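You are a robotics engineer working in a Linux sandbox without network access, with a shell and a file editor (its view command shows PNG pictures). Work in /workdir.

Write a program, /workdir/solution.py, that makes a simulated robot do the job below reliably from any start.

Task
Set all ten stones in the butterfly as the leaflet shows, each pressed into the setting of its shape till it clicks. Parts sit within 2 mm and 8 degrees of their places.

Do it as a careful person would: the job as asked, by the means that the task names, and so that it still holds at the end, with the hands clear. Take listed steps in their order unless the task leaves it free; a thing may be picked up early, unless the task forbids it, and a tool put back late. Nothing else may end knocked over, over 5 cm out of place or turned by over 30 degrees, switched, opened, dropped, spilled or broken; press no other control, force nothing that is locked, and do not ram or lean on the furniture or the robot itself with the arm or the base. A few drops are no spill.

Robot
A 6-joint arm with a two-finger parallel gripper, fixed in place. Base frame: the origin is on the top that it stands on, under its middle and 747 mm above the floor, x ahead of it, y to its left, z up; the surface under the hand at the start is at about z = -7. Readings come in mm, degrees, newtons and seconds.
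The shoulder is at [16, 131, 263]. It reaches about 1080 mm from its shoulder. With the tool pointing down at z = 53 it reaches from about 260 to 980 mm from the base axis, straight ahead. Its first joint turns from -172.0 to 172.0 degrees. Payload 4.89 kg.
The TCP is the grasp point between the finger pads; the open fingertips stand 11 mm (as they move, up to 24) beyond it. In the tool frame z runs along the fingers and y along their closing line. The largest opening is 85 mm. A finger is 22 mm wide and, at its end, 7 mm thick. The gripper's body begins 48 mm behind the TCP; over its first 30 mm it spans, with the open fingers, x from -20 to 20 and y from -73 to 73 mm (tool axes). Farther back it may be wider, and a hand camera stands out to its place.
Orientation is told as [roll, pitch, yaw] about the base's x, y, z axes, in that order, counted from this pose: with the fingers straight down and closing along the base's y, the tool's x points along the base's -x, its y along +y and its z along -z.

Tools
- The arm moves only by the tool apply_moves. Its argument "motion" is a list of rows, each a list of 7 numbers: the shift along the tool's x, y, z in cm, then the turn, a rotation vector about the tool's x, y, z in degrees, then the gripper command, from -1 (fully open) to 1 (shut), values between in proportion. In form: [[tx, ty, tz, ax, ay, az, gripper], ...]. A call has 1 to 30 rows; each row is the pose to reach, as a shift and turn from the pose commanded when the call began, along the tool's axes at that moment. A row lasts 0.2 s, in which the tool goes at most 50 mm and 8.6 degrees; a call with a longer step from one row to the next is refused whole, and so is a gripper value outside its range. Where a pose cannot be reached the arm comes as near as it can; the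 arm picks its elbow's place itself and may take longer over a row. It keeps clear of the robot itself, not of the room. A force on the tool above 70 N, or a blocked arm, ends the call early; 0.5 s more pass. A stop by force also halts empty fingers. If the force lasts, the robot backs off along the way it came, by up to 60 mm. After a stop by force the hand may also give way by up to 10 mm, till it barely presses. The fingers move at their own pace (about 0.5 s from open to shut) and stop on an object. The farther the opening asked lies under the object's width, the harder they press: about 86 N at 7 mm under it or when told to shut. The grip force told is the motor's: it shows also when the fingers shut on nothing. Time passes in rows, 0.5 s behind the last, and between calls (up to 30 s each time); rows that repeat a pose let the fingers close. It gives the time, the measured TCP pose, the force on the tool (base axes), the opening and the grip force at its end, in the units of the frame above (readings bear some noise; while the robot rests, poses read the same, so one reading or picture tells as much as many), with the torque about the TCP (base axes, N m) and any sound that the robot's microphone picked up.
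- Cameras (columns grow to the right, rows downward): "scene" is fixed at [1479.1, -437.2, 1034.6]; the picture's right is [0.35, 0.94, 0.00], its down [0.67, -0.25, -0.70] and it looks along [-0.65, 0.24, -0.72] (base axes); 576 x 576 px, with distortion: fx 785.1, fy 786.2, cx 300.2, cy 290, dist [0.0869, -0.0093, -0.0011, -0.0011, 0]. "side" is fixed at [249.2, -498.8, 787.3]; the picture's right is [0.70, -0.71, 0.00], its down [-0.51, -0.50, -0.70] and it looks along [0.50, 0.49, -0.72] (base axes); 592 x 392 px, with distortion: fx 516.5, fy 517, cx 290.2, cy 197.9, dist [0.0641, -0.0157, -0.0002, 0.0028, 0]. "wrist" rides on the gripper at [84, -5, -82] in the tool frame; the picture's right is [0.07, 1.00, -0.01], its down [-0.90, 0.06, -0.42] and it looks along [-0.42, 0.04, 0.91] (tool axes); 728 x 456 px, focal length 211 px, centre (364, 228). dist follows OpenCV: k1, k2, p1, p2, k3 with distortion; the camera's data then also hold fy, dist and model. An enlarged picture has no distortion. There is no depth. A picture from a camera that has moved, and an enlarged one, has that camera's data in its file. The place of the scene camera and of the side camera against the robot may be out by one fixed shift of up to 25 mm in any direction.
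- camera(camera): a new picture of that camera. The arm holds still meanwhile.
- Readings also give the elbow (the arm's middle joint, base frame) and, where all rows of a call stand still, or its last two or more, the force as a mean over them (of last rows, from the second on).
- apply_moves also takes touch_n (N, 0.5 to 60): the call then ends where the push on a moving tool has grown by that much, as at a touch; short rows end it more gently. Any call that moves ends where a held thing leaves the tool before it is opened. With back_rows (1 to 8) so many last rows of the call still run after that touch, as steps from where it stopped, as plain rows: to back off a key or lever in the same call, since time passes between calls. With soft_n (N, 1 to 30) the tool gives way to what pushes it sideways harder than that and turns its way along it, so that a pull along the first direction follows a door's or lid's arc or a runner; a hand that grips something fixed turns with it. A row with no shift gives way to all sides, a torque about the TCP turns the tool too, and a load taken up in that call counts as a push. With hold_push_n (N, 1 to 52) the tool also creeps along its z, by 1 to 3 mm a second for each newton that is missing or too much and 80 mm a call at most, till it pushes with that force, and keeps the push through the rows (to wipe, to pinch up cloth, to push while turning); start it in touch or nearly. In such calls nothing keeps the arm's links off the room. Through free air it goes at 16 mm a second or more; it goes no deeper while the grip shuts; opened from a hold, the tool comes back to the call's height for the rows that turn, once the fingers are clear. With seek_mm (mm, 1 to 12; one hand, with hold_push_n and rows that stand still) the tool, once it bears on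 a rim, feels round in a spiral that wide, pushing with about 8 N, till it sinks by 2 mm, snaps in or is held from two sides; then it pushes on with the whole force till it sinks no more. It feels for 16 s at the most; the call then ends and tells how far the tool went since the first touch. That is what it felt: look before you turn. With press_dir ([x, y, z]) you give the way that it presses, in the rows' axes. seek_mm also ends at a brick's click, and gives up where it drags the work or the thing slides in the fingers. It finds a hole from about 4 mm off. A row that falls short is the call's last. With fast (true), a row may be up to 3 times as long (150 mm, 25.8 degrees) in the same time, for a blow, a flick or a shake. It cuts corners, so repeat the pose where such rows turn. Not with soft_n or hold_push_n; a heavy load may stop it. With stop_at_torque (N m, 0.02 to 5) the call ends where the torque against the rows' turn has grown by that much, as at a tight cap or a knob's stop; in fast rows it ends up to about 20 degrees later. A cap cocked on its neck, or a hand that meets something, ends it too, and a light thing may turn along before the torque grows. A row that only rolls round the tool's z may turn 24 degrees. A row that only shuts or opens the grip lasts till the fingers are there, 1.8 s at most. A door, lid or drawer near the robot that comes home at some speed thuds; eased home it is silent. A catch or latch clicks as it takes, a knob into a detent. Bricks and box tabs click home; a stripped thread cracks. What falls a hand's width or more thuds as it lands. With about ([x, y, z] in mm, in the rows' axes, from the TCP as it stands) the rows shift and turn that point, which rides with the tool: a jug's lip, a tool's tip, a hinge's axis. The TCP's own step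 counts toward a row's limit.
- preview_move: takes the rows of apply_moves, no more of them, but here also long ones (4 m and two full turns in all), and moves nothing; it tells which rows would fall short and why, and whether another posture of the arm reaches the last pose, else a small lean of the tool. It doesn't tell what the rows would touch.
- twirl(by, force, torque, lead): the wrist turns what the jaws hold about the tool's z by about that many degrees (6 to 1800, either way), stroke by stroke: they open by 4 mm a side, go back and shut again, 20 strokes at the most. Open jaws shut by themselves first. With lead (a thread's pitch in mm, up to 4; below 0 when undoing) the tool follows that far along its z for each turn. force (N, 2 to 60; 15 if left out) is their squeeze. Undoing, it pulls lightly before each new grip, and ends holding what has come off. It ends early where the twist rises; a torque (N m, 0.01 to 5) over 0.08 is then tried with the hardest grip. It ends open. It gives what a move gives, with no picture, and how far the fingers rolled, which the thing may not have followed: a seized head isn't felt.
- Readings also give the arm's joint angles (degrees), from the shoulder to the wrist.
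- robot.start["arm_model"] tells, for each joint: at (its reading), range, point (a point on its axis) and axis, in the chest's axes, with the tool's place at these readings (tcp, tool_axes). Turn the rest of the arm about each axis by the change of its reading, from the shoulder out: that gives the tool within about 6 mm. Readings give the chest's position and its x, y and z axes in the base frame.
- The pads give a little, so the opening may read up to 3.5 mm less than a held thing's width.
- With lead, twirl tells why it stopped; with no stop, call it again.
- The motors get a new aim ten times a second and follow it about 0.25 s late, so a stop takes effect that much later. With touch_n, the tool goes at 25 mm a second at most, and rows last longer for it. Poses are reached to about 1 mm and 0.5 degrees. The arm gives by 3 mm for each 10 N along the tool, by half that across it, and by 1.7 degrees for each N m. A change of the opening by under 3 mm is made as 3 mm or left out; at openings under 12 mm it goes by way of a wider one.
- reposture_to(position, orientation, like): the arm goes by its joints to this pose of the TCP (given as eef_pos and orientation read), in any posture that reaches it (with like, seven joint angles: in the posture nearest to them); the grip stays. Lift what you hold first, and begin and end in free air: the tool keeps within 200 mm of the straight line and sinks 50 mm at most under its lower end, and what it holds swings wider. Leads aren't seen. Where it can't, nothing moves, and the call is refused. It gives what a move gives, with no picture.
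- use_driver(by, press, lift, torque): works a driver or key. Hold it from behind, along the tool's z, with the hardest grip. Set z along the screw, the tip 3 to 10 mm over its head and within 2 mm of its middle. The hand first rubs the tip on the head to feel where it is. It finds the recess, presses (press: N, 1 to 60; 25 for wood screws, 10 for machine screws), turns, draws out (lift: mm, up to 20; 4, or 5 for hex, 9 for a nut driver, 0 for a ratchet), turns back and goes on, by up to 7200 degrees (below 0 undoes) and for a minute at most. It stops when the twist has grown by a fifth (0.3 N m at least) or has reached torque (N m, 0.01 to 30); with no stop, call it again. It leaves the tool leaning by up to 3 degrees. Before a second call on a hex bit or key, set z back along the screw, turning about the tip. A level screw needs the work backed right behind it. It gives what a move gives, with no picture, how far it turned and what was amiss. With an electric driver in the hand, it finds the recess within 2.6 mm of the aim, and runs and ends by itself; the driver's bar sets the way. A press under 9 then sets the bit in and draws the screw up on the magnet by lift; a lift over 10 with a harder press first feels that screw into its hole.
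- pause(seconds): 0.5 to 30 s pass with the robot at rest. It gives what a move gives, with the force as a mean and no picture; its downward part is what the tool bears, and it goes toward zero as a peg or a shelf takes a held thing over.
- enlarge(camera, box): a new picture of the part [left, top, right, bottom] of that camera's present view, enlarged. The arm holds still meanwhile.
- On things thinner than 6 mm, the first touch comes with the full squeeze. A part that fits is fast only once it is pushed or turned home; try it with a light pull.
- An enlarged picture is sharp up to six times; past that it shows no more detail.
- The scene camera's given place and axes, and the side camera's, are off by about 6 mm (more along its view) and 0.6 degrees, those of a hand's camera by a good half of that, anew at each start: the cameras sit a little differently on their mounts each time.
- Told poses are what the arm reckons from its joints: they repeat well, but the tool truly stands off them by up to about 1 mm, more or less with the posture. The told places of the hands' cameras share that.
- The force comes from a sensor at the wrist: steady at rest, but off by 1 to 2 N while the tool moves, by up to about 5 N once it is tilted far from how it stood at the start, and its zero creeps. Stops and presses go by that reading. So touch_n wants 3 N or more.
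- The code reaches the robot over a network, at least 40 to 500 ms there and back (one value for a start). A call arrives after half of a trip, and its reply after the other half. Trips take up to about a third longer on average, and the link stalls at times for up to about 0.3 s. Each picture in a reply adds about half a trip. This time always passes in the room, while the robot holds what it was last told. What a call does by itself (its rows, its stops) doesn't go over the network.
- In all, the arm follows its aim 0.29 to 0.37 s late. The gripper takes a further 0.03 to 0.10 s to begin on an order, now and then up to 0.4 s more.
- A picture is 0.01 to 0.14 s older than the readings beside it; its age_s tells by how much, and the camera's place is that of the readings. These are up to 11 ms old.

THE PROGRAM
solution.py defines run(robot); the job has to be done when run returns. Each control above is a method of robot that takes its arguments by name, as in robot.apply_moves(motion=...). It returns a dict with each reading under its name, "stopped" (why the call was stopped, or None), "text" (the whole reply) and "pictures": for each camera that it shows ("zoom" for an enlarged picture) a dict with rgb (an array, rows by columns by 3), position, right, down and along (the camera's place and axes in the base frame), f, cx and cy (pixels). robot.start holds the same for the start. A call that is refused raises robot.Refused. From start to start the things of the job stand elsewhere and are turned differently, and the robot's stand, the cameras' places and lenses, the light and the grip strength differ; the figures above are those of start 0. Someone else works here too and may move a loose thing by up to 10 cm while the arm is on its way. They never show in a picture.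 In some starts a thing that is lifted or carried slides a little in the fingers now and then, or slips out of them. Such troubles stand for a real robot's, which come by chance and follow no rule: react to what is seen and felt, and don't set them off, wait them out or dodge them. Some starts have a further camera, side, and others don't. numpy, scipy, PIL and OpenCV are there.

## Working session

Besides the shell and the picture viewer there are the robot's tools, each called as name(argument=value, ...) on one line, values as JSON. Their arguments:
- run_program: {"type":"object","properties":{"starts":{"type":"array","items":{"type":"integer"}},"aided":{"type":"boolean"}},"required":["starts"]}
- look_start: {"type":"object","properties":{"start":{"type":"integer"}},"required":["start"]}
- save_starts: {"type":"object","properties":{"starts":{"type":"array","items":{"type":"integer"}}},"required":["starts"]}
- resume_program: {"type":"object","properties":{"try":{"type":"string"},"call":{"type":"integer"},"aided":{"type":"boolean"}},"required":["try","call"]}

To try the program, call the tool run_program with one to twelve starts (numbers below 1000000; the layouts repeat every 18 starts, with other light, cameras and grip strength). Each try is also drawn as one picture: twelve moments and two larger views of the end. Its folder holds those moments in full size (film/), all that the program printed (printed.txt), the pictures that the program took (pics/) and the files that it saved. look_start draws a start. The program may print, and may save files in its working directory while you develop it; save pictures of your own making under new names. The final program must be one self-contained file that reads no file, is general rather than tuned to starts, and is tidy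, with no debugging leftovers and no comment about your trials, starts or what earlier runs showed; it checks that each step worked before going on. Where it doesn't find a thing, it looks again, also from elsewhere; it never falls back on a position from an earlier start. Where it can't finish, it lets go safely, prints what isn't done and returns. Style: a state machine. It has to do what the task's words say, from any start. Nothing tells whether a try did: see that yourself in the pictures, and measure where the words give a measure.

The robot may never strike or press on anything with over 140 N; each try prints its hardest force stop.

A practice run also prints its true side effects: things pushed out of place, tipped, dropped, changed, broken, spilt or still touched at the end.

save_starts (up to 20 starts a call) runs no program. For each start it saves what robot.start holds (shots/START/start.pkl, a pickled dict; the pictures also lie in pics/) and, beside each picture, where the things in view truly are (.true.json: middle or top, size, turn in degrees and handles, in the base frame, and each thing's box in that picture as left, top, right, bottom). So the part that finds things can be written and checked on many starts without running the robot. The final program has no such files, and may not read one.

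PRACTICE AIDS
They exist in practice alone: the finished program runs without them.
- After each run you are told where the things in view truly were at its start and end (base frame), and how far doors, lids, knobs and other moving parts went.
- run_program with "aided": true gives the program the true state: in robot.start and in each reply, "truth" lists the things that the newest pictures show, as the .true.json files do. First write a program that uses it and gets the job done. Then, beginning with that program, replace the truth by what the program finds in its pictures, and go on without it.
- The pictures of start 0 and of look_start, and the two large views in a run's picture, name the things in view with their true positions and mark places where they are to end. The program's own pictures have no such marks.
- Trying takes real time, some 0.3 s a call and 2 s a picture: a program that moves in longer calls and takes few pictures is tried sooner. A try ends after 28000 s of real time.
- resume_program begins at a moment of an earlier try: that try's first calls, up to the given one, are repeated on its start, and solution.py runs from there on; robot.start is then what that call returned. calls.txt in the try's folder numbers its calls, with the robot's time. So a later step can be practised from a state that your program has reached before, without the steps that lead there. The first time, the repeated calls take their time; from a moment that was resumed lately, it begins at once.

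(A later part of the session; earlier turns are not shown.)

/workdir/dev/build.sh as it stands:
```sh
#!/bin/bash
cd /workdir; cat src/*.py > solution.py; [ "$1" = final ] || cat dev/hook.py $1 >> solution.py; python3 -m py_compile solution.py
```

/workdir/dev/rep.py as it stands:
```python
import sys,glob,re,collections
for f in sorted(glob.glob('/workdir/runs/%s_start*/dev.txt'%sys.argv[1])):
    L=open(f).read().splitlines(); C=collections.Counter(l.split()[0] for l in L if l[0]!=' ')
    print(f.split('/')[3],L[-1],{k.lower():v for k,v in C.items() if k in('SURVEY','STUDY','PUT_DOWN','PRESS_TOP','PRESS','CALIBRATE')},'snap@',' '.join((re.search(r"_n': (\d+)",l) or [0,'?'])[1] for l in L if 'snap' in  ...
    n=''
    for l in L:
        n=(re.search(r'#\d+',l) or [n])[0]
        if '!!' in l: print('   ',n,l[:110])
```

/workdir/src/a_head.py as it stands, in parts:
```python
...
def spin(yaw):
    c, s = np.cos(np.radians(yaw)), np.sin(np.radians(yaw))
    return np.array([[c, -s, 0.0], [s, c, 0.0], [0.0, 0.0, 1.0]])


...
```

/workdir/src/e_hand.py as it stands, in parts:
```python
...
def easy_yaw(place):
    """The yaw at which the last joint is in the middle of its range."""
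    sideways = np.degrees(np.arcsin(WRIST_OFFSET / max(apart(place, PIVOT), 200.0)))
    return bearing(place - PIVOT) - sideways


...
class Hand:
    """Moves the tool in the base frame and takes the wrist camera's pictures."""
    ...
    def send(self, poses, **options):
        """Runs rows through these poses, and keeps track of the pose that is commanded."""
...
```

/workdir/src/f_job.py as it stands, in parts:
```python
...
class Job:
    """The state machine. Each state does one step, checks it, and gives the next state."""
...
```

```bash
cd /workdir && python3 dev/rep.py 022
```

```text
022_start11 END real=710 {'calibrate': 1, 'survey': 2, 'press': 10, 'press_top': 10, 'study': 1} snap@ 52 42 42 52 42 52 42 42 52 52 seeks 0 minclear 26
    #316   !! grasp Trouble('the drop stone is not where it was')
022_start5 END real=629 {'calibrate': 1, 'survey': 1, 'press': 10, 'press_top': 8, 'put_down': 1, 'study': 1} snap@ 32 22 42 22 32 22 32 22 22 22 seeks 0 minclear 8
022_start6 END real=853 {'calibrate': 1, 'survey': 2, 'study': 6, 'put_down': 3, 'press': 10, 'press_top': 9} snap@ 42 42 52 32 42 32 52 22 32 52 seeks 0 minclear 2
    #471   !! carry Trouble('stopped in row 7: the held thing left the tool; the commanded pose is now the measured one
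022_start9 END real=701 {'calibrate': 1, 'survey': 2, 'press': 10, 'press_top': 5, 'study': 3, 'put_down': 1} snap@ 22 22 32 22 32 32 22 13 22 22 seeks 0 minclear 14
    #416   !! carry Trouble('stopped in row 5: the held thing left the tool; the commanded pose is now the measured one
```

```bash
cd /workdir && for s in 5 6 9; do echo == $s; grep -B4 -E '^PUT_DOWN' runs/022_start$s/dev.txt | cut -c1-150; done; grep -B5 -E 'clear [0-9] ' runs/022_start6/dev.txt | grep -E 'choose|grip' | cut -c1-150;  grep -B1 -A1 -h '^STUDY' runs/022_start{6,11,9}/dev.txt | grep fit | cut -c1-150; grep -m1 -A11 PRESS_TOP runs/022_start11/dev.txt | cut -c1-120
```

```text
== 5
  choose [576.4, 79.5, 27.4] yaw -2 lean 0 width 31.7 play 9.0 plain 0 cost 0.82
  fit #181 [576.5, 79.7, 8.2] yaw 88.4 tilt 0.0 sharp 0.68 d [-0.1, 0.3, 0.0] -0.1 TRUE [576.0, 80.0, 5.0] 88.0 tilt 0
  fit #184 [576.2, 79.7, 8.2] yaw 88.3 tilt 0.0 sharp 0.74 d [0.1, 0.2, 0.0] -0.1 TRUE [576.0, 80.0, 5.0] 88.0 tilt 0
  grip 0.0 31.7 clear 42 swing -4
PUT_DOWN #185 t=265 real=222 oval [575.9, 79.7, 27.4] -1.7 31.7
== 6
  choose [455.9, 206.6, 24.4] yaw -53 lean 0 width 43.4 play 9.0 plain 0 cost 0.82
  fit #114 [456.2, 206.5, 6.9] yaw -53.5 tilt 0.0 sharp 0.57 d [-0.2, 0.2, -0.0] -0.4 TRUE [457.0, 206.0, 4.0] -54.0 tilt 0
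  fit #117 [456.1, 206.7, 6.9] yaw -53.4 tilt 0.0 sharp 0.64 d [-0.1, 0.3, -0.0] -0.4 TRUE [457.0, 206.0, 4.0] -54.0 tilt 0
  grip 0.0 43.2 clear 13 swing 63
PUT_DOWN #120 t=175 real=152 long [456.2, 206.7, 25.1] -53.1 43.2
--
  choose [496.9, -54.9, 28.4] yaw -113 lean -25 width 16.4 play 9.0 plain 0 cost 7.87
  fit #550 [490.3, -62.7, 3.7] yaw -71.1 tilt 175.7 sharp 0.33 d [0.3, -2.6, -0.1] -2.6 TRUE [492.0, -65.0, 4.0] 66.0 tilt 90
  fit #553 [490.5, -62.6, 3.7] yaw -70.7 tilt 175.7 sharp 0.34 d [0.5, -2.5, -0.2] -2.2 TRUE [492.0, -65.0, 4.0] 66.0 tilt 90
  grip 0.0 15.2 clear 31 swing 103
PUT_DOWN #554 t=779 real=680 square [494.8, -54.0, 28.1] -113.5 15.2
--
  choose [688.1, 9.3, 41.3] yaw -2 lean 0 width 15.9 play 9.0 plain 0 cost 1.99
  fit #580 [683.2, 9.2, 19.4] yaw -90.9 tilt 91.3 sharp 0.54 d [0.4, -0.3, 0.0] -0.2 TRUE [687.0, 8.0, 20.0] -92.0 tilt 90
  fit #583 [683.3, 9.3, 19.4] yaw -91.1 tilt 91.3 sharp 0.53 d [0.2, -0.2, -0.0] -0.5 TRUE [687.0, 8.0, 20.0] -92.0 tilt 90
  grip 0.0 15.6 clear 13 swing -9
PUT_DOWN #584 t=825 real=718 square [687.9, 9.2, 41.7] -2.1 15.6
== 9
  choose [571.7, 71.2, 46.0] yaw 145 lean 0 width 16.6 play 4.5 plain 0 cost 2.69
  fit #496 [575.2, 68.9, 24.5] yaw 55.8 tilt 93.9 sharp 0.34 d [-0.3, -0.1, 0.0] -2.7 TRUE [573.0, 71.0, 25.0] 55.0 tilt 90
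  fit #499 [575.2, 68.8, 24.5] yaw 55.2 tilt 93.9 sharp 0.28 d [-0.2, -0.0, 0.0] -3.3 TRUE [573.0, 71.0, 25.0] 55.0 tilt 90
  grip 0.0 15.7 clear 45 swing -152
PUT_DOWN #502 t=665 real=555 square [571.1, 71.2, 46.6] 145.2 15.7
  choose [428.9, -6.6, 25.6] yaw -108 lean 0 width 23.9 play 4.5 plain 1 cost 0.38
  grip 0.0 23.7 clear 2 swing 85
  choose [400.1, -95.8, 26.7] yaw -79 lean 0 width 15.8 play 9.0 plain 1 cost 0.02
  grip 0.0 15.6 clear 8 swing 40
  choose [942.8, -1.2, 26.0] yaw -112 lean 0 width 15.8 play 9.0 plain 1 cost 0.02
  grip 0.0 15.6 clear 7 swing 103
  fit #101 [456.4, 206.7, 6.3] yaw 125.5 tilt 0.0 sharp 0.32 d [0.3, 0.2, -0.0] -0.5 TRUE [457.0, 206.0, 4.0] -54.0 tilt 0
  fit #110 [455.9, 206.6, 6.9] yaw -53.0 tilt 0.6 sharp 0.34 d [-0.1, -0.5, -0.7] -178.6 TRUE [457.0, 206.0, 4.0] -54.0 tilt 0
  fit #132 [685.2, 10.1, 23.6] yaw 126.2 tilt 0.0 sharp 0.70 d [-0.4, 0.1, -0.0] 0.2 TRUE [686.0, 9.0, 19.0] -54.0 tilt 0
  fit #141 [685.4, 9.6, 21.9] yaw 126.1 tilt 0.9 sharp 0.54 d [-0.5, -0.1, 1.8] -0.0 TRUE [686.0, 9.0, 19.0] -54.0 tilt 0
  fit #451 [400.2, -95.5, 6.3] yaw 56.3 tilt 0.0 sharp 0.36 d [-0.1, 0.0, 0.0] 0.3 TRUE [401.0, -97.0, 4.0] -124.0 tilt 0
  fit #460 [400.1, -95.8, 7.0] yaw 56.4 tilt 1.0 sharp 0.49 d [0.3, -0.2, -0.7] 0.2 TRUE [401.0, -97.0, 4.0] -124.0 tilt 0
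  fit #537 [491.0, -64.6, 6.3] yaw 21.1 tilt 0.0 sharp 0.14 d [-0.1, -0.5, 0.0] 1.1 TRUE [492.0, -65.0, 4.0] 66.0 tilt 90
  fit #546 [492.6, -64.0, 3.7] yaw -68.5 tilt 175.7 sharp 0.34 d [0.7, 1.5, 2.6] -89.6 TRUE [492.0, -65.0, 4.0] 66.0 tilt 90
  fit #567 [686.3, 8.6, 23.6] yaw 42.5 tilt 0.0 sharp 0.21 d [-0.2, -0.6, 0.0] -1.5 TRUE [687.0, 8.0, 20.0] -92.0 tilt 90
  fit #576 [683.6, 9.4, 19.4] yaw -90.6 tilt 91.3 sharp 0.42 d [0.7, -2.7, 4.2] -133.2 TRUE [687.0, 8.0, 20.0] -92.0 tilt 90
  fit #597 [685.8, 4.8, 23.6] yaw 43.6 tilt 0.0 sharp 0.52 d [-0.5, 0.0, -0.0] -0.4 TRUE [687.0, 4.0, 19.0] -136.0 tilt 0
  fit #606 [685.9, 4.5, 21.8] yaw 43.3 tilt 0.3 sharp 0.50 d [-0.3, 0.1, 1.8] -0.3 TRUE [687.0, 4.0, 19.0] -136.0 tilt 0
  fit #464 [913.1, -167.9, 5.1] yaw 10.5 tilt 0.0 sharp 0.24 d [-0.3, -0.1, 0.0] 8.5 TRUE [913.0, -168.0, 4.0] -82.0 tilt 0
  fit #473 [913.0, -168.0, 5.2] yaw -20.8 tilt 2.2 sharp 0.38 d [0.1, 0.1, -0.1] -31.3 TRUE [913.0, -168.0, 4.0] -82.0 tilt 0
  fit #482 [571.3, 69.7, 26.8] yaw 9.4 tilt 0.0 sharp 0.13 d [0.7, -1.7, 0.0] 7.4 TRUE [573.0, 71.0, 25.0] 55.0 tilt 90
  fit #491 [575.3, 68.7, 24.5] yaw 58.5 tilt 93.9 sharp 0.29 d [-1.3, 3.9, 2.3] 49.1 TRUE [573.0, 71.0, 25.0] 55.0 tilt 90
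  fit #516 [645.8, 62.9, 26.8] yaw 49.0 tilt 0.0 sharp 0.54 d [-0.6, 0.1, 0.0] -1.0 TRUE [646.0, 63.0, 22.0] 139.0 tilt 0
  fit #525 [645.9, 62.4, 24.7] yaw 49.2 tilt 1.1 sharp 0.56 d [-0.6, 0.1, 2.0] 0.2 TRUE [646.0, 63.0, 22.0] 139.0 tilt 0
  fit #563 [379.6, 55.3, 9.6] yaw 61.0 tilt 0.0 sharp 0.35 d [-0.1, -0.2, -0.0] 1.0 TRUE [380.0, 56.0, 7.0] 61.0 tilt 0
  fit #572 [379.7, 55.4, 10.2] yaw 60.5 tilt 1.7 sharp 0.54 d [0.1, 0.1, -0.5] -0.5 TRUE [380.0, 56.0, 7.0] 61.0 tilt 0
PRESS_TOP #136 t=184 real=153 long [712.8, -14.0, 59.6] -93.1 20.1
  grip 0.0 0.0 clear 45 swing 80
  plaque #139 [714.0, -6.4, 11.4] yaw 356.8 S 0.949 share 0.95 TRUE [714.0, -6.0, 7.0] -3.0 tilt 0
    #141 {'hold_push_n': 5} [713.1, -14.2, 49.8] [0.0, -0.4, 5.9] 0.0 
    #142 {'hold_push_n': 22} [713.7, -14.4, 49.5] [-4.4, 0.1, 21.8] 0.0 
    #143 {'hold_push_n': 32} [715.1, -14.5, 49.1] [-3.6, -0.4, 30.0] 0.0 
    #144 {'hold_push_n': 42} [716.0, -15.0, 49.1] [-3.7, 1.4, 40.6] 0.0 
    #145 {'hold_push_n': 52} [717.2, -15.0, 48.0] [-5.0, 0.9, 51.4] 0.0 heard: snap
    #146 {'hold_push_n': 1} [712.3, -13.9, 48.8] [-0.3, -0.2, -0.6] 0.0 
LOCATE #147 t=202 real=170 hexagon [713.1, -14.1, 59.8] -93.1 0.0
  fit #150 [747.6, -139.3, 5.1] yaw 36.5 tilt 0.0 sharp 0.63 d [-0.0, -0.0, 0.0] -1.5 TRUE [748.0, -139.0, 4.0] -83.0 ti
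GRASP #150 t=205 real=172 hexagon [742.5, -183.4, 106.4] -93.1 0.0
```

```bash
cd /workdir && grep -A3 -E '^(PRESS_TOP|CARRY)' runs/022_start11/dev.txt | grep 'plaque' | cut -c14-30 | tr '\n' ' '; cat > dev/x_push.py <<'EOF'

def _push(self, force, **options):
    k = len(_J.done); last = getattr(self, 'last', 0); self.last = force
    gain = [0.06, 0.1, 0.14, 0, 0.1, 0.1][k]
    if k == 3 and 'seek_mm' not in options: options['soft_n'] = 2
    shift = -gain * (force - last) * spin(easy_yaw(self.aim))[:, 0]
    self.send([(self.aim + shift * min(r / 2, 1), self.aim_axes) for r in range(1, 8)], hold_push_n=force, **options)
Hand.push = _push
_to = Job.tick_off
Job.tick_off = lambda self: (lambda s: s if len(self.done) < 4 else None)(_to(self))
EOF
dev/build.sh dev/x_push.py
```

```text
 [713.5, -6.2, 11  [714.0, -6.4, 11  [715.6, -6.3, 11  [717.0, -6.8, 11  [717.7, -7.0, 11  [717.5, -6.6, 11  [718.9, -6.7, 11  [718.6, -6.7, 11  [721.4, -7.8, 11  [721.9, -7.6, 11  [723.3, -7.7, 11  [724.3, -7.7, 11  [725.3, -8.1, 11  [725.0, -7.8, 11  [726.7, -7.8, 11  [727.9, -7.5, 11  [728.9, -7.8, 11  [729.1, -8.3, 11  [731.0, -8.0, 11  [731.5, -8.5, 11 
```

run_program(starts=[11], aided=true)

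```text
start 11: the program ran to its end; ended at 356 s after 265 calls; force stops 0; side effects: none; picture: runs/023_start11/film.png
truly, at the start (base frame, mm): butterfly plaque middle [714.0, -6.0, 7.0], turned -3.0 degrees; long stone middle [898.0, -29.0, 4.0], turned -94.0 degrees; hexagon stone middle [748.0, -139.0, 4.0], turned -83.0 degrees; oval stone middle [548.0, -99.0, 4.0], turned -114.0 degrees; oval stone middle [816.0, -149.0, 4.0], turned 8.0 degrees; drop stone middle [693.0, -175.0, 4.0], turned -48.0 degrees; drop stone middle [781.0, 115.0, 4.0], turned 176.0 degrees; round stone middle [913.0, -168.0, 4.0], turned -82.0 degrees; round stone middle [895.0, 24.0, 4.0], turned -78.0 degrees; square stone middle [663.0, -135.0, 4.0], turned -4.0 degrees; square stone middle [496.0, -136.0, 4.0], turned 16.0 degrees; resin bottle middle [382.0, -82.0, 47.0], turned 152.0 degrees; candle cup middle [279.0, 21.0, 20.0], turned -14.0 degrees; lab beaker middle [447.0, 31.0, 44.0], turned -5.0 degrees; candle cup middle [218.0, 36.0, 20.0], turned -14.0 degrees; toadstool figure middle [356.0, 70.0, 32.0], turned -14.0 degrees
truly, at the end (base frame, mm): butterfly plaque middle [711.0, -4.0, 7.0], turned -3.0 degrees; long stone middle [710.0, -12.0, 19.0], turned 177.0 degrees; hexagon stone middle [712.0, 26.0, 19.0], turned -63.0 degrees; oval stone middle [750.0, 12.0, 19.0], turned 177.0 degrees; oval stone middle [673.0, 15.0, 19.0], turned -3.0 degrees; drop stone middle [693.0, -175.0, 4.0], turned -48.0 degrees; drop stone middle [781.0, 115.0, 4.0], turned 176.0 degrees; round stone middle [913.0, -168.0, 4.0], turned -82.0 degrees; round stone middle [895.0, 24.0, 4.0], turned -78.0 degrees; square stone middle [663.0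, -135.0, 4.0], turned -4.0 degrees; square stone middle [496.0, -136.0, 4.0], turned 16.0 degrees; leaflet middle [711.0, 271.0, 123.0], turned 4.0 degrees; lab beaker middle [447.0, 31.0, 44.0], turned -5.0 degrees; resin bottle middle [382.0, -82.0, 47.0], turned 152.0 degrees; toadstool figure middle [356.0, 70.0, 32.0], turned -14.0 degrees; fish figure middle [372.0, 135.0, 29.0], turned -14.0 degrees
Not done: the drop stone at (-34, -28) on the plaque.
Not done: the drop stone at (34, -28) on the plaque.
Not done: the round stone at (-73, 47) on the plaque.
Not done: the round stone at (73, 47) on the plaque.
Not done: the square stone at (-65, -52) on the plaque.
Not done: the square stone at (65, -52) on the plaque.
```

```bash
cd /workdir && sed -n '/^LOCATE/,$p' runs/023_start11/dev.txt | grep -E 'hold_push|!!|^PRESS|plaque' | sed -E "s/\{'hold_push_n'://; s/yaw.*//; s/ +/ /g" | cut -c1-80
```

```text
 plaque #116 [713.7, -6.4, 11.1] 
 plaque #120 [713.7, -6.6, 10.9] 
 plaque #124 [713.7, -6.5, 11.2] 
 plaque #128 [713.7, -6.5, 11.2] 
 plaque #132 [713.6, -6.3, 11.0] 
PRESS #132 t=169 real=131 long [712.7, -14.5, 49.8] -93.4 14.4
 #133 5} [713.4, -14.6, 42.2] [-1.9, 0.2, 4.7] 14.4 
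 #134 13} [713.3, -14.6, 42.2] [-2.9, 0.3, 12.9] 14.4 
 #135 22} [713.8, -14.6, 42.1] [-3.4, -0.3, 21.6] 14.4 
 #136 1} [713.3, -14.4, 42.2] [-0.6, -0.1, -0.3] 14.4 
PRESS_TOP #138 t=180 real=142 long [713.2, -14.3, 59.6] -93.4 20.1
 plaque #141 [714.4, -6.4, 11.0] 
 #143 5} [713.3, -14.5, 49.8] [-1.3, -0.3, 4.6] 0.0 
 #144 22} [713.3, -14.5, 49.5] [-3.1, -0.5, 21.6] 0.0 
 #145 32} [713.5, -14.5, 49.3] [-4.4, -0.7, 32.6] 0.0 
 #146 42} [713.9, -14.2, 49.3] [-4.7, -1.2, 41.2] 0.0 
 #147 52} [714.2, -14.3, 48.2] [-4.4, 0.7, 51.9] 0.0 heard: snap
 #148 1} [712.6, -13.6, 48.7] [0.0, -0.6, 0.1] 0.0 
 plaque #167 [715.8, -6.0, 11.2] 
 plaque #171 [715.7, -6.1, 11.2] 
PRESS #172 t=224 real=178 hexagon [717.2, 24.9, 47.8] 57.1 14.7
 #173 5} [717.5, 24.9, 42.1] [0.4, -0.2, 3.7] 14.7 
 #174 13} [717.7, 24.9, 42.0] [-1.8, -0.3, 12.6] 14.7 
 #175 22} [717.7, 24.8, 41.9] [-2.2, 1.8, 20.8] 14.7 
 #176 1} [717.8, 24.8, 42.1] [-0.1, 0.2, 0.0] 14.7 
PRESS_TOP #178 t=236 real=187 hexagon [717.9, 25.0, 59.5] 57.3 20.4
 plaque #181 [715.6, -6.2, 11.2] 
 #183 5} [716.5, 24.4, 49.7] [-1.4, 0.3, 4.7] 0.0 
 #184 22} [716.9, 24.4, 49.3] [-3.3, -0.7, 23.3] 0.0 
 #185 32} [716.8, 24.5, 49.2] [-4.4, -1.3, 31.6] 0.0 
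 #186 42} [716.4, 24.2, 48.1] [-5.4, 0.5, 40.5] 0.0 heard: snap
 #187 1} [716.6, 24.2, 48.6] [-1.0, -0.4, 2.1] 0.0 
 plaque #204 [716.3, -6.1, 11.3] 
 plaque #208 [716.1, -6.4, 11.3] 
PRESS #209 t=273 real=216 oval [678.2, 14.2, 47.1] -3.3 20.7
 #210 5} [677.8, 14.6, 41.4] [-2.1, 0.1, 4.6] 20.7 
 #211 13} [677.8, 14.6, 41.4] [-2.6, -0.5, 13.4] 20.7 
 #212 22} [677.7, 14.7, 41.3] [-3.7, -1.0, 22.2] 20.7 
 #213 1} [677.8, 14.6, 41.5] [-0.9, -0.3, 2.1] 20.7 
PRESS_TOP #215 t=285 real=225 oval [677.8, 14.5, 59.4] -3.5 26.7
 plaque #218 [715.3, -5.5, 11.4] 
 #220 5} [678.6, 14.4, 49.7] [-1.7, 0.1, 4.6] 0.0 
 #221 22} [678.0, 14.2, 49.7] [0.6, 0.3, 21.5] 0.0 
 #222 32} [677.9, 14.1, 49.5] [0.0, 0.8, 32.4] 0.0 
 #223 42} [677.5, 14.5, 48.4] [-0.4, 1.2, 40.0] 0.0 heard: snap
 #224 1} [678.7, 14.0, 48.8] [-0.6, 0.0, 2.3] 0.0 
 plaque #241 [715.4, -5.6, 11.3] 
 plaque #245 [715.5, -5.5, 11.3] 
PRESS #246 t=323 real=254 oval [755.4, 10.7, 47.0] -2.9 20.7
 #247 5, 'soft_n': 2} [755.5, 10.5, 41.0] [0.6, -0.1, 3.7] 20.7 
 #248 13, 'soft_n': 2} [755.9, 10.3, 40.9] [-1.7, -0.4, 12.2] 20.7 
 #249 22, 'soft_n': 2} [756.0, 10.4, 41.0] [-2.1, 1.5, 22.4] 20.7 
 #250 1, 'soft_n': 2} [753.5, 10.8, 41.1] [0.2, -0.2, -0.1] 20.7 
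PRESS_TOP #252 t=335 real=263 oval [753.9, 10.7, 59.6] -2.8 26.7
 plaque #256 [714.5, -5.3, 11.1] 
 #258 5, 'soft_n': 2} [755.8, 10.3, 49.9] [-0.1, -0.4, 5.9] 0.0 
 #259 22, 'soft_n': 2} [756.4, 10.1, 49.5] [-3.5, 0.0, 22.7] 0.0 
 #260 32, 'soft_n': 2} [756.4, 10.1, 49.4] [-0.7, 0.5, 32.3] 0.0 
 #261 42, 'soft_n': 2} [756.4, 10.0, 49.3] [-2.1, -0.3, 42.6] 0.0 
 #262 52, 'soft_n': 2} [756.3, 10.2, 48.3] [-0.5, -1.8, 51.7] 0.0 heard: snap
 #263 1, 'soft_n': 2} [751.5, 11.1, 48.8] [1.7, -1.0, 2.2] 0.0 
```

```bash
cd /workdir && ls . src dev && wc -l src/*.py && cat src/a_head.py src/e_hand.py && cat dev/x_push.py dev/build.sh
```

```text
.:
__pycache__
dev
pics
runs
shots
solution.py
src
start0

dev:
all.txt
base.py
bez.png
build.sh
col.pkl
ed.py
geo.py
hook.py
lib.py
m1.png
m2.png
model1.py
mont.py
ort1.py
ort2.py
prof
pts21.pkl
pts22.pkl
pts23.pkl
pts25.pkl
pts27.pkl
pts28.pkl
pts29.pkl
pts34.pkl
pts35.pkl
rec.py
rep.py
scenes0.png
scenes1.png
scenes2.png
see.py
shots.py
stone1.py
stone2.py
t_blob.py
t_cal.py
t_coarse.py
t_col.py
t_depth.py
t_facet.py
t_pose.py
x1.pkl
x_ins.py
x_push.py
x_scan.py
x_stage.py

src:
a_head.py
b_plaque.py
c_stone.py
d_room.py
e_hand.py
e_take.py
f_job.py
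  206 src/a_head.py
  132 src/b_plaque.py
  218 src/c_stone.py
   48 src/d_room.py
  166 src/e_hand.py
   61 src/e_take.py
  548 src/f_job.py
 1379 total
"""Sets the ten stones of the jewelled butterfly, in the leaflet's order.

Lengths are in mm and angles in degrees, in the robot's base frame unless said otherwise.
"""
from collections import Counter
from dataclasses import dataclass, replace
from functools import cached_property, partial
from itertools import product

import cv2
import numpy as np
from scipy import ndimage
from scipy.interpolate import CubicSpline
from scipy.optimize import least_squares, minimize
from scipy.spatial import KDTree
from scipy.spatial.transform import Rotation
from scipy.special import softmax


# ---------------------------------------------------------------- geometry

UP = np.array([0.0, 0.0, 1.0])


def spin(yaw):
    c, s = np.cos(np.radians(yaw)), np.sin(np.radians(yaw))
    return np.array([[c, -s, 0.0], [s, c, 0.0], [0.0, 0.0, 1.0]])


def turn(vector):
    return Rotation.from_rotvec(vector, degrees=True).as_matrix()


def turn_vector(matrix):
    return Rotation.from_matrix(matrix).as_rotvec(degrees=True)


def wrap(angle, period=360.0):
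    return (angle + period / 2) % period - period / 2


def bearing(vector):
    return np.degrees(np.arctan2(vector[1], vector[0]))


def unit(vectors):
    return vectors / (np.linalg.norm(vectors, axis=-1, keepdims=True) + 1e-12)


def apart(a, b):
    """Level distance of two points."""
    return float(np.hypot(a[0] - b[0], a[1] - b[1]))


def at_height(points, z):
    points = np.asarray(points, float)[..., :2]
    return np.concatenate([points, np.full(points.shape[:-1] + (1,), float(z))], axis=-1)


def polygon(corners, a, b):
    angles = np.arange(corners) * 2 * np.pi / corners
    return np.column_stack([a * np.cos(angles), b * np.sin(angles)])


def mirrored(half):
    """The whole anticlockwise outline, from its right half listed bottom to top."""
    return np.array(half + [(-x, y) for x, y in half[::-1] if x > 0], float)


def traced(corners):
    """Points all along a closed polygon."""
    return np.vstack([np.linspace(a, b, int(np.linalg.norm(b - a) / 2) + 2)[1:]
                      for a, b in zip(corners, np.roll(corners, -1, axis=0))])


def blur(image, sigma):
    return cv2.GaussianBlur(image.astype(np.float32), (0, 0), sigma)


def sample(image, pixels):
    """The image at a 2-D array of pixels; NaN outside it."""
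    pixels = np.clip(pixels, -1e4, 1e4).astype(np.float32)
    return cv2.remap(image, pixels[..., 0], pixels[..., 1], cv2.INTER_LINEAR,
                     borderValue=(np.nan,) * 4)


def climb(score, start, steps):
    """The nearest maximum of a score, and its value."""
    simplex = np.asarray(start, float) + np.vstack([np.zeros(len(steps)), np.diag(steps)])
    best = minimize(lambda x: -score(x), simplex[0], method="Nelder-Mead",
                    options=dict(initial_simplex=simplex, xatol=0.02, fatol=1e-4, maxfev=400))
    return best.x, -best.fun


# ---------------------------------------------------------------- the kit, at its nominal size

PLAQUE_HALF = np.array([110.0, 85.0])
BOARD_TOP, GOLD_TOP, RIM_TOP = 14.0, 16.0, 20.5       # over the table
FOOT, GIRDLE, STONE_TOP = 1.0, 9.4, 14.0              # over a stone's underside
WINGS = (
    [(15.6, 30.5), (18.3, 34.2), (25.4, 41.6), (34.1, 49.0), (42.5, 54.7), (54.3, 60.6),
     (66.2, 64.4), (76.4, 66.0), (84.1, 64.9), (89.1, 61.2), (92.2, 55.8), (93.7, 48.6),
     (92.3, 39.8), (88.5, 29.5), (82.6, 19.2), (74.3, 9.9), (64.5, 2.3), (52.6, -2.7),
     (40.0, -4.5)],
    [(39.9, -7.7), (48.1, -10.8), (59.6, -17.3), (68.1, -24.9), (75.6, -33.5), (81.3, -43.5),
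     (83.5, -53.8), (83.0, -61.0), (79.1, -66.9), (71.9, -70.7), (63.0, -72.0), (52.7, -69.8),
     (41.4, -64.6), (31.2, -58.3), (21.9, -49.7), (14.5, -38.7), (9.2, -27.7)],
)


@dataclass(frozen=True, eq=False)
class Cut:
    """A kind of stone, in the axes that it has in its setting."""
    name: str
    outline: np.ndarray
    period: float           # the turn after which it looks the same
    tint: tuple             # log(red / green), log(blue / green) in white light

    @property
    def sides(self):
        """The directions in which its sides face."""
        return bearing((np.roll(self.outline, -1, axis=0) - self.outline).T) - 90

    @cached_property
    def width(self):
        return min(np.ptp(self.outline @ spin(side)[:2, 0]) for side in self.sides)


LONG = Cut("long", mirrored([(0.6, -20), (4.7, -13.3), (6.9, -6.7), (7.55, 0), (6.9, 6.7),
                             (4.7, 13.3), (0.6, 20)]), 180, (0.42, 0.57))
HEXAGON = Cut("hexagon", polygon(6, 9, 9), 60, (-0.47, -0.65))
OVAL = Cut("oval", polygon(16, 16, 11), 180, (-0.85, -0.1))
DROP = Cut("drop", mirrored([(2.23, -14.75), (6.25, -12.8), (9, -9.33), (10, -5), (9, -0.65),
                             (1.3, 13.85), (0, 15)]), 360, (0.53, 0.13))
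ROUND = Cut("round", polygon(16, 8, 8), 22.5, (1.0, -0.25))
SQUARE = Cut("square", polygon(4, 10.3, 10.3), 90, (-0.33, 0.43))
CUTS = (LONG, HEXAGON, OVAL, DROP, ROUND, SQUARE)

# The leaflet's steps: each cut, and the middles of its settings on the plaque.
STEPS = (
    (LONG, [(0, -8)]),
    (HEXAGON, [(0, 32)]),
    (OVAL, [(-41, 19), (41, 19)]),
    (DROP, [(-34, -28), (34, -28)]),
    (ROUND, [(-73, 47), (73, 47)]),
    (SQUARE, [(-65, -52), (65, -52)]),
)


# ---------------------------------------------------------------- pictures

class View:
    """A picture with its camera; hidden tells which points the hand covers in it."""

    def __init__(self, picture, mount=np.zeros(6), hidden=lambda points: np.False_):
        self.hidden = hidden
        self.rgb = np.asarray(picture["rgb"], np.float32)
        self.size = np.array(self.rgb.shape[1::-1])
        self.focal = np.array([picture["f"], picture.get("fy", picture["f"])], float)
        self.middle = np.array([picture["cx"], picture["cy"]], float) - 0.5
        self.radial = np.asarray(picture.get("dist", (0, 0)), float)[:2]
        self.told_place = np.asarray(picture["position"], float)
        self.told_axes = Rotation.from_matrix(
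            np.column_stack([picture["right"], picture["down"], picture["along"]])).as_matrix()
        self.remount(mount)

    def remount(self, mount):
        """Corrects the told pose by a shift and a turn in the camera's own axes."""
        self.mount = mount
        self.place = self.told_place + self.told_axes @ mount[:3]
        self.axes = self.told_axes @ turn(mount[3:])

    def project(self, points):
        local = (points - self.place) @ self.axes
        flat = np.clip(local[..., :2] / np.maximum(local[..., 2:], 1e-3), -9, 9)
        if self.radial.any():
            r2 = np.minimum((flat ** 2).sum(-1, keepdims=True), 1.0)
            flat = flat * (1 + self.radial[0] * r2 + self.radial[1] * r2 ** 2)
        return self.middle + self.focal * flat

    def detail(self, point):
        """Pixels to a mm at this point."""
        return self.focal[0] / max((point - self.place) @ self.axes[:, 2], 1.0)

    def from_above(self, centre, reach, step):
        """The level square round centre as an image (columns along x), and its points."""
        ticks = np.arange(-round(reach / step), round(reach / step) + 1) * step
        points = centre + at_height(np.dstack(np.meshgrid(ticks, ticks)), 0)
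        smooth = blur(self.rgb, np.clip(0.4 * step * self.detail(centre), 0.3, 2.5))
        return sample(smooth, self.project(points)), points


def stencil(outlines, yaw, reach, step):
    """Filled outlines, turned by yaw, on a grid like that of View.from_above."""
    n, fine = round(reach / step), 4
    image = np.zeros((fine * (2 * n + 1),) * 2, np.uint8)
    for outline in outlines:
        corners = (np.asarray(outline) @ spin(yaw)[:2, :2].T / step + n + 0.5) * fine - 0.5
        cv2.fillPoly(image, [np.round(corners).astype(np.int32)], 1)
    return cv2.resize(image.astype(np.float32), (2 * n + 1,) * 2, interpolation=cv2.INTER_AREA)


def slide(image, kernel):
    return cv2.filter2D(image, -1, kernel, borderType=cv2.BORDER_CONSTANT)


# ---------------------------------------------------------------- the hand

FINGERS_DOWN = np.diag([-1.0, 1.0, -1.0])
OPEN, SHUT = 85.0, 0.0
WRIST_SWING = 170.0                 # of the last joint, either way
PIVOT = np.array([60.0, 0.0, 0.0])  # the first joint's axis
WRIST_OFFSET = 133.0                # of the tool from the arm's plane


class Trouble(Exception):
    """A step did not come out as it should."""


def finger_length(opening):
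    """How far the fingertips stand beyond the TCP; they swing on parallel links."""
    return np.sqrt(57.5 ** 2 - (opening / 2 - 5.5) ** 2) - 33.2


def hand_axes(yaw, lean=0.0):
    """A lean is a turn about the fingers' closing line; above zero, it raises the camera."""
    return spin(yaw) @ FINGERS_DOWN @ turn([0, lean, 0])


def hand_gaps(points, opening):
    """How far points, in the tool's frame, are from the hand and all that is behind it."""
    half = opening / 2
    parts = np.array([                  # x from and to, half the width, height over the tips
        (-11, 11, half + 7, 0), (-11, 11, half + 13.5, 5), (-20, 20, half + 31, 44),
        (-20, 20, half / 2 + 51, 58), (-20, 20, 70, 72), (-40, 40, 40, 80), (-58, 0, 18, 88),
        (0, 108, 25, 95)])
    x, y, z = (points[..., k, None] for k in range(3))
    outside = np.array([np.maximum(parts[:, 0] - x, x - parts[:, 1]), np.abs(y) - parts[:, 2],
                        parts[:, 3] - finger_length(opening) + z])
    return (np.linalg.norm(np.maximum(outside, 0), axis=0) + np.minimum(outside.max(0), 0)).min(-1)


def clearance(points, place, axes, opening):
    """The least gap between the hand and these points."""
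    local = (points - place) @ axes
    local = local[(np.hypot(local[:, 0], local[:, 1]) < 160) & (local[:, 2] < 70)]
    return hand_gaps(local, opening).min(initial=45.0)


def easy_yaw(place):
    """The yaw at which the last joint is in the middle of its range."""
    sideways = np.degrees(np.arcsin(WRIST_OFFSET / max(apart(place, PIVOT), 200.0)))
    return bearing(place - PIVOT) - sideways


def wrist_yaws(place, yaw, period):
    """The yaws, whole periods away from this one, that the wrist can take at a place."""
    easy = easy_yaw(place)
    swings = wrap(yaw - easy + np.arange(0, 360, period))
    return easy + swings[np.abs(swings) < WRIST_SWING]


def within_reach(place, spare):
    """The nearest place that the arm reaches with the fingers down, and length to spare."""
    longest = np.hypot(np.sqrt(817.0 ** 2 - (place[2] - 21.0) ** 2) + 100.0, WRIST_OFFSET)
    radius = apart(place, PIVOT)
    allowed = np.clip(radius, 260.0 + spare, longest - spare)
    return at_height(PIVOT + (place - PIVOT) * allowed / radius, place[2])


class Hand:
    """Moves the tool in the base frame and takes the wrist camera's pictures."""

    def __init__(self, robot):
        self.robot = robot
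        self.reading = robot.start
        self.opening = float(robot.start["gripper_width"])
        self.aim, self.aim_axes = self.place, self.axes
        self.clicks = 0
        self.mount = np.zeros(6)
        self.lens = View(robot.start["pictures"]["wrist"])
        self.eye = (self.lens.place - self.place) @ self.axes
        self.eye_axes = self.axes.T @ self.lens.axes

    @property
    def place(self):
        return np.array(self.reading["eef_pos"], float)

    @property
    def axes(self):
        angles = Rotation.from_euler("xyz", self.reading["orientation"], degrees=True)
        return angles.as_matrix() @ FINGERS_DOWN

    @property
    def yaw(self):
        """Counted on through half turns, as the wrist's joints have it."""
        joints = self.reading["joint angles"]
        rough = joints[0] - joints[-1]
        return rough + wrap(bearing(self.aim_axes[:, 1]) - 90 - rough)

    @property
    def width(self):
        return self.reading["gripper_width"]

    def note(self, reading):
        self.reading = reading
        heard = [line for line in reading["text"].splitlines() if line.startswith("heard")]
        self.clicks += any("snap" in line or "click" in line for line in heard)

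    def send(self, poses, **options):
        """Runs rows through these poses, and keeps track of the pose that is commanded."""
        grip = float(np.clip(1 - 2 * self.opening / OPEN, -1, 1))
        rows = [[*((place - self.aim) @ self.aim_axes / 10).tolist(),
                 *turn_vector(self.aim_axes.T @ axes).tolist(), grip] for place, axes in poses]
        self.note(self.robot.apply_moves(motion=rows, **options))
        place, axes = poses[-1]
        miss, twist = self.place - place, turn_vector(self.axes @ axes.T)
        arrived = (not self.reading["stopped"] and "hold_push_n" not in options
                   and np.linalg.norm(miss) < 4 and np.linalg.norm(twist) < 1.5)
        trust = 0.35 if arrived else 1.0
        self.aim, self.aim_axes = place + trust * miss, turn(trust * twist) @ axes
        return arrived

    def move(self, place, yaw=None, lean=0.0, pace=45.0, touch=None):
        """Goes straight to a pose, by pace mm a row; tells whether it got there."""
        start = np.r_[self.aim, self.yaw, turn_vector(hand_axes(self.yaw).T @ self.aim_axes)]
        way = (np.r_[place, start[3:]] if yaw is None else np.r_[place, yaw, 0, lean, 0]) - start
        count = int(max(np.linalg.norm(way[:3]) / pace,
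                        (abs(way[3]) + np.linalg.norm(way[4:])) / 7.0)) + 1
        stops = start + way * np.arange(1, count + 1)[:, None] / count
        options = {} if touch is None else {"touch_n": touch}
        return all(self.send([(s[:3], hand_axes(s[3]) @ turn(s[4:])) for s in part], **options)
                   for part in np.array_split(stops, -(-count // 28)))

    def go(self, *pose, **how):
        if not self.move(*pose, **how):
            raise Trouble(self.reading["stopped"] or "the hand fell short")

    def grip(self, opening):
        self.opening = opening
        self.send([(self.aim, self.aim_axes)] * 2)

    def push(self, force, **options):
        """Creeps along the fingers till the hand pushes with this force."""
        self.send([(self.aim, self.aim_axes)] * 7, hold_push_n=force, **options)

    def settle(self):
        self.note(self.robot.pause(seconds=0.5))

    def look(self, point, span):
        """An enlarged picture from the wrist, about span mm high, round a point."""
        place, axes, width = self.place, self.axes, self.width
        local = ((point - place) @ axes - self.eye) @ self.eye_axes
        detail = self.lens.focal[0] / max(local[2], 1.0)
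        half = self.lens.size / 2 * np.clip(span * detail / self.lens.size[1], 1 / 6, 0.9)
        pixel = np.clip(self.lens.middle + detail * local[:2], half, self.lens.size - half)
        box = np.round(np.r_[pixel - half, pixel + half]).astype(int).tolist()

        def hidden(points):
            rays = (points - place) @ axes - self.eye
            shares = np.clip((self.eye[0] - np.array([[11], [-11]]))
                             / np.maximum(-rays[:, 0], 1), 0, 1)
            return (hand_gaps(self.eye + rays * shares[..., None], width) < 5).any(0)

        picture = self.robot.enlarge(camera="wrist", box=box)["pictures"]["zoom"]
        return View(picture, self.mount, hidden)

    def eye_over(self, point, yaw, z, spare=10.0):
        """The TCP's place, at height z, that puts the camera over a point."""
        return within_reach(at_height(point - hand_axes(yaw) @ self.eye, z), spare)



def _push(self, force, **options):
    k = len(_J.done); last = getattr(self, 'last', 0); self.last = force
    gain = [0.06, 0.1, 0.14, 0, 0.1, 0.1][k]
    if k == 3 and 'seek_mm' not in options: options['soft_n'] = 2
    shift = -gain * (force - last) * spin(easy_yaw(self.aim))[:, 0]
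    self.send([(self.aim + shift * min(r / 2, 1), self.aim_axes) for r in range(1, 8)], hold_push_n=force, **options)
Hand.push = _push
_to = Job.tick_off
Job.tick_off = lambda self: (lambda s: s if len(self.done) < 4 else None)(_to(self))
#!/bin/bash
cd /workdir; cat src/*.py > solution.py; [ "$1" = final ] || cat dev/hook.py $1 >> solution.py; python3 -m py_compile solution.py
```

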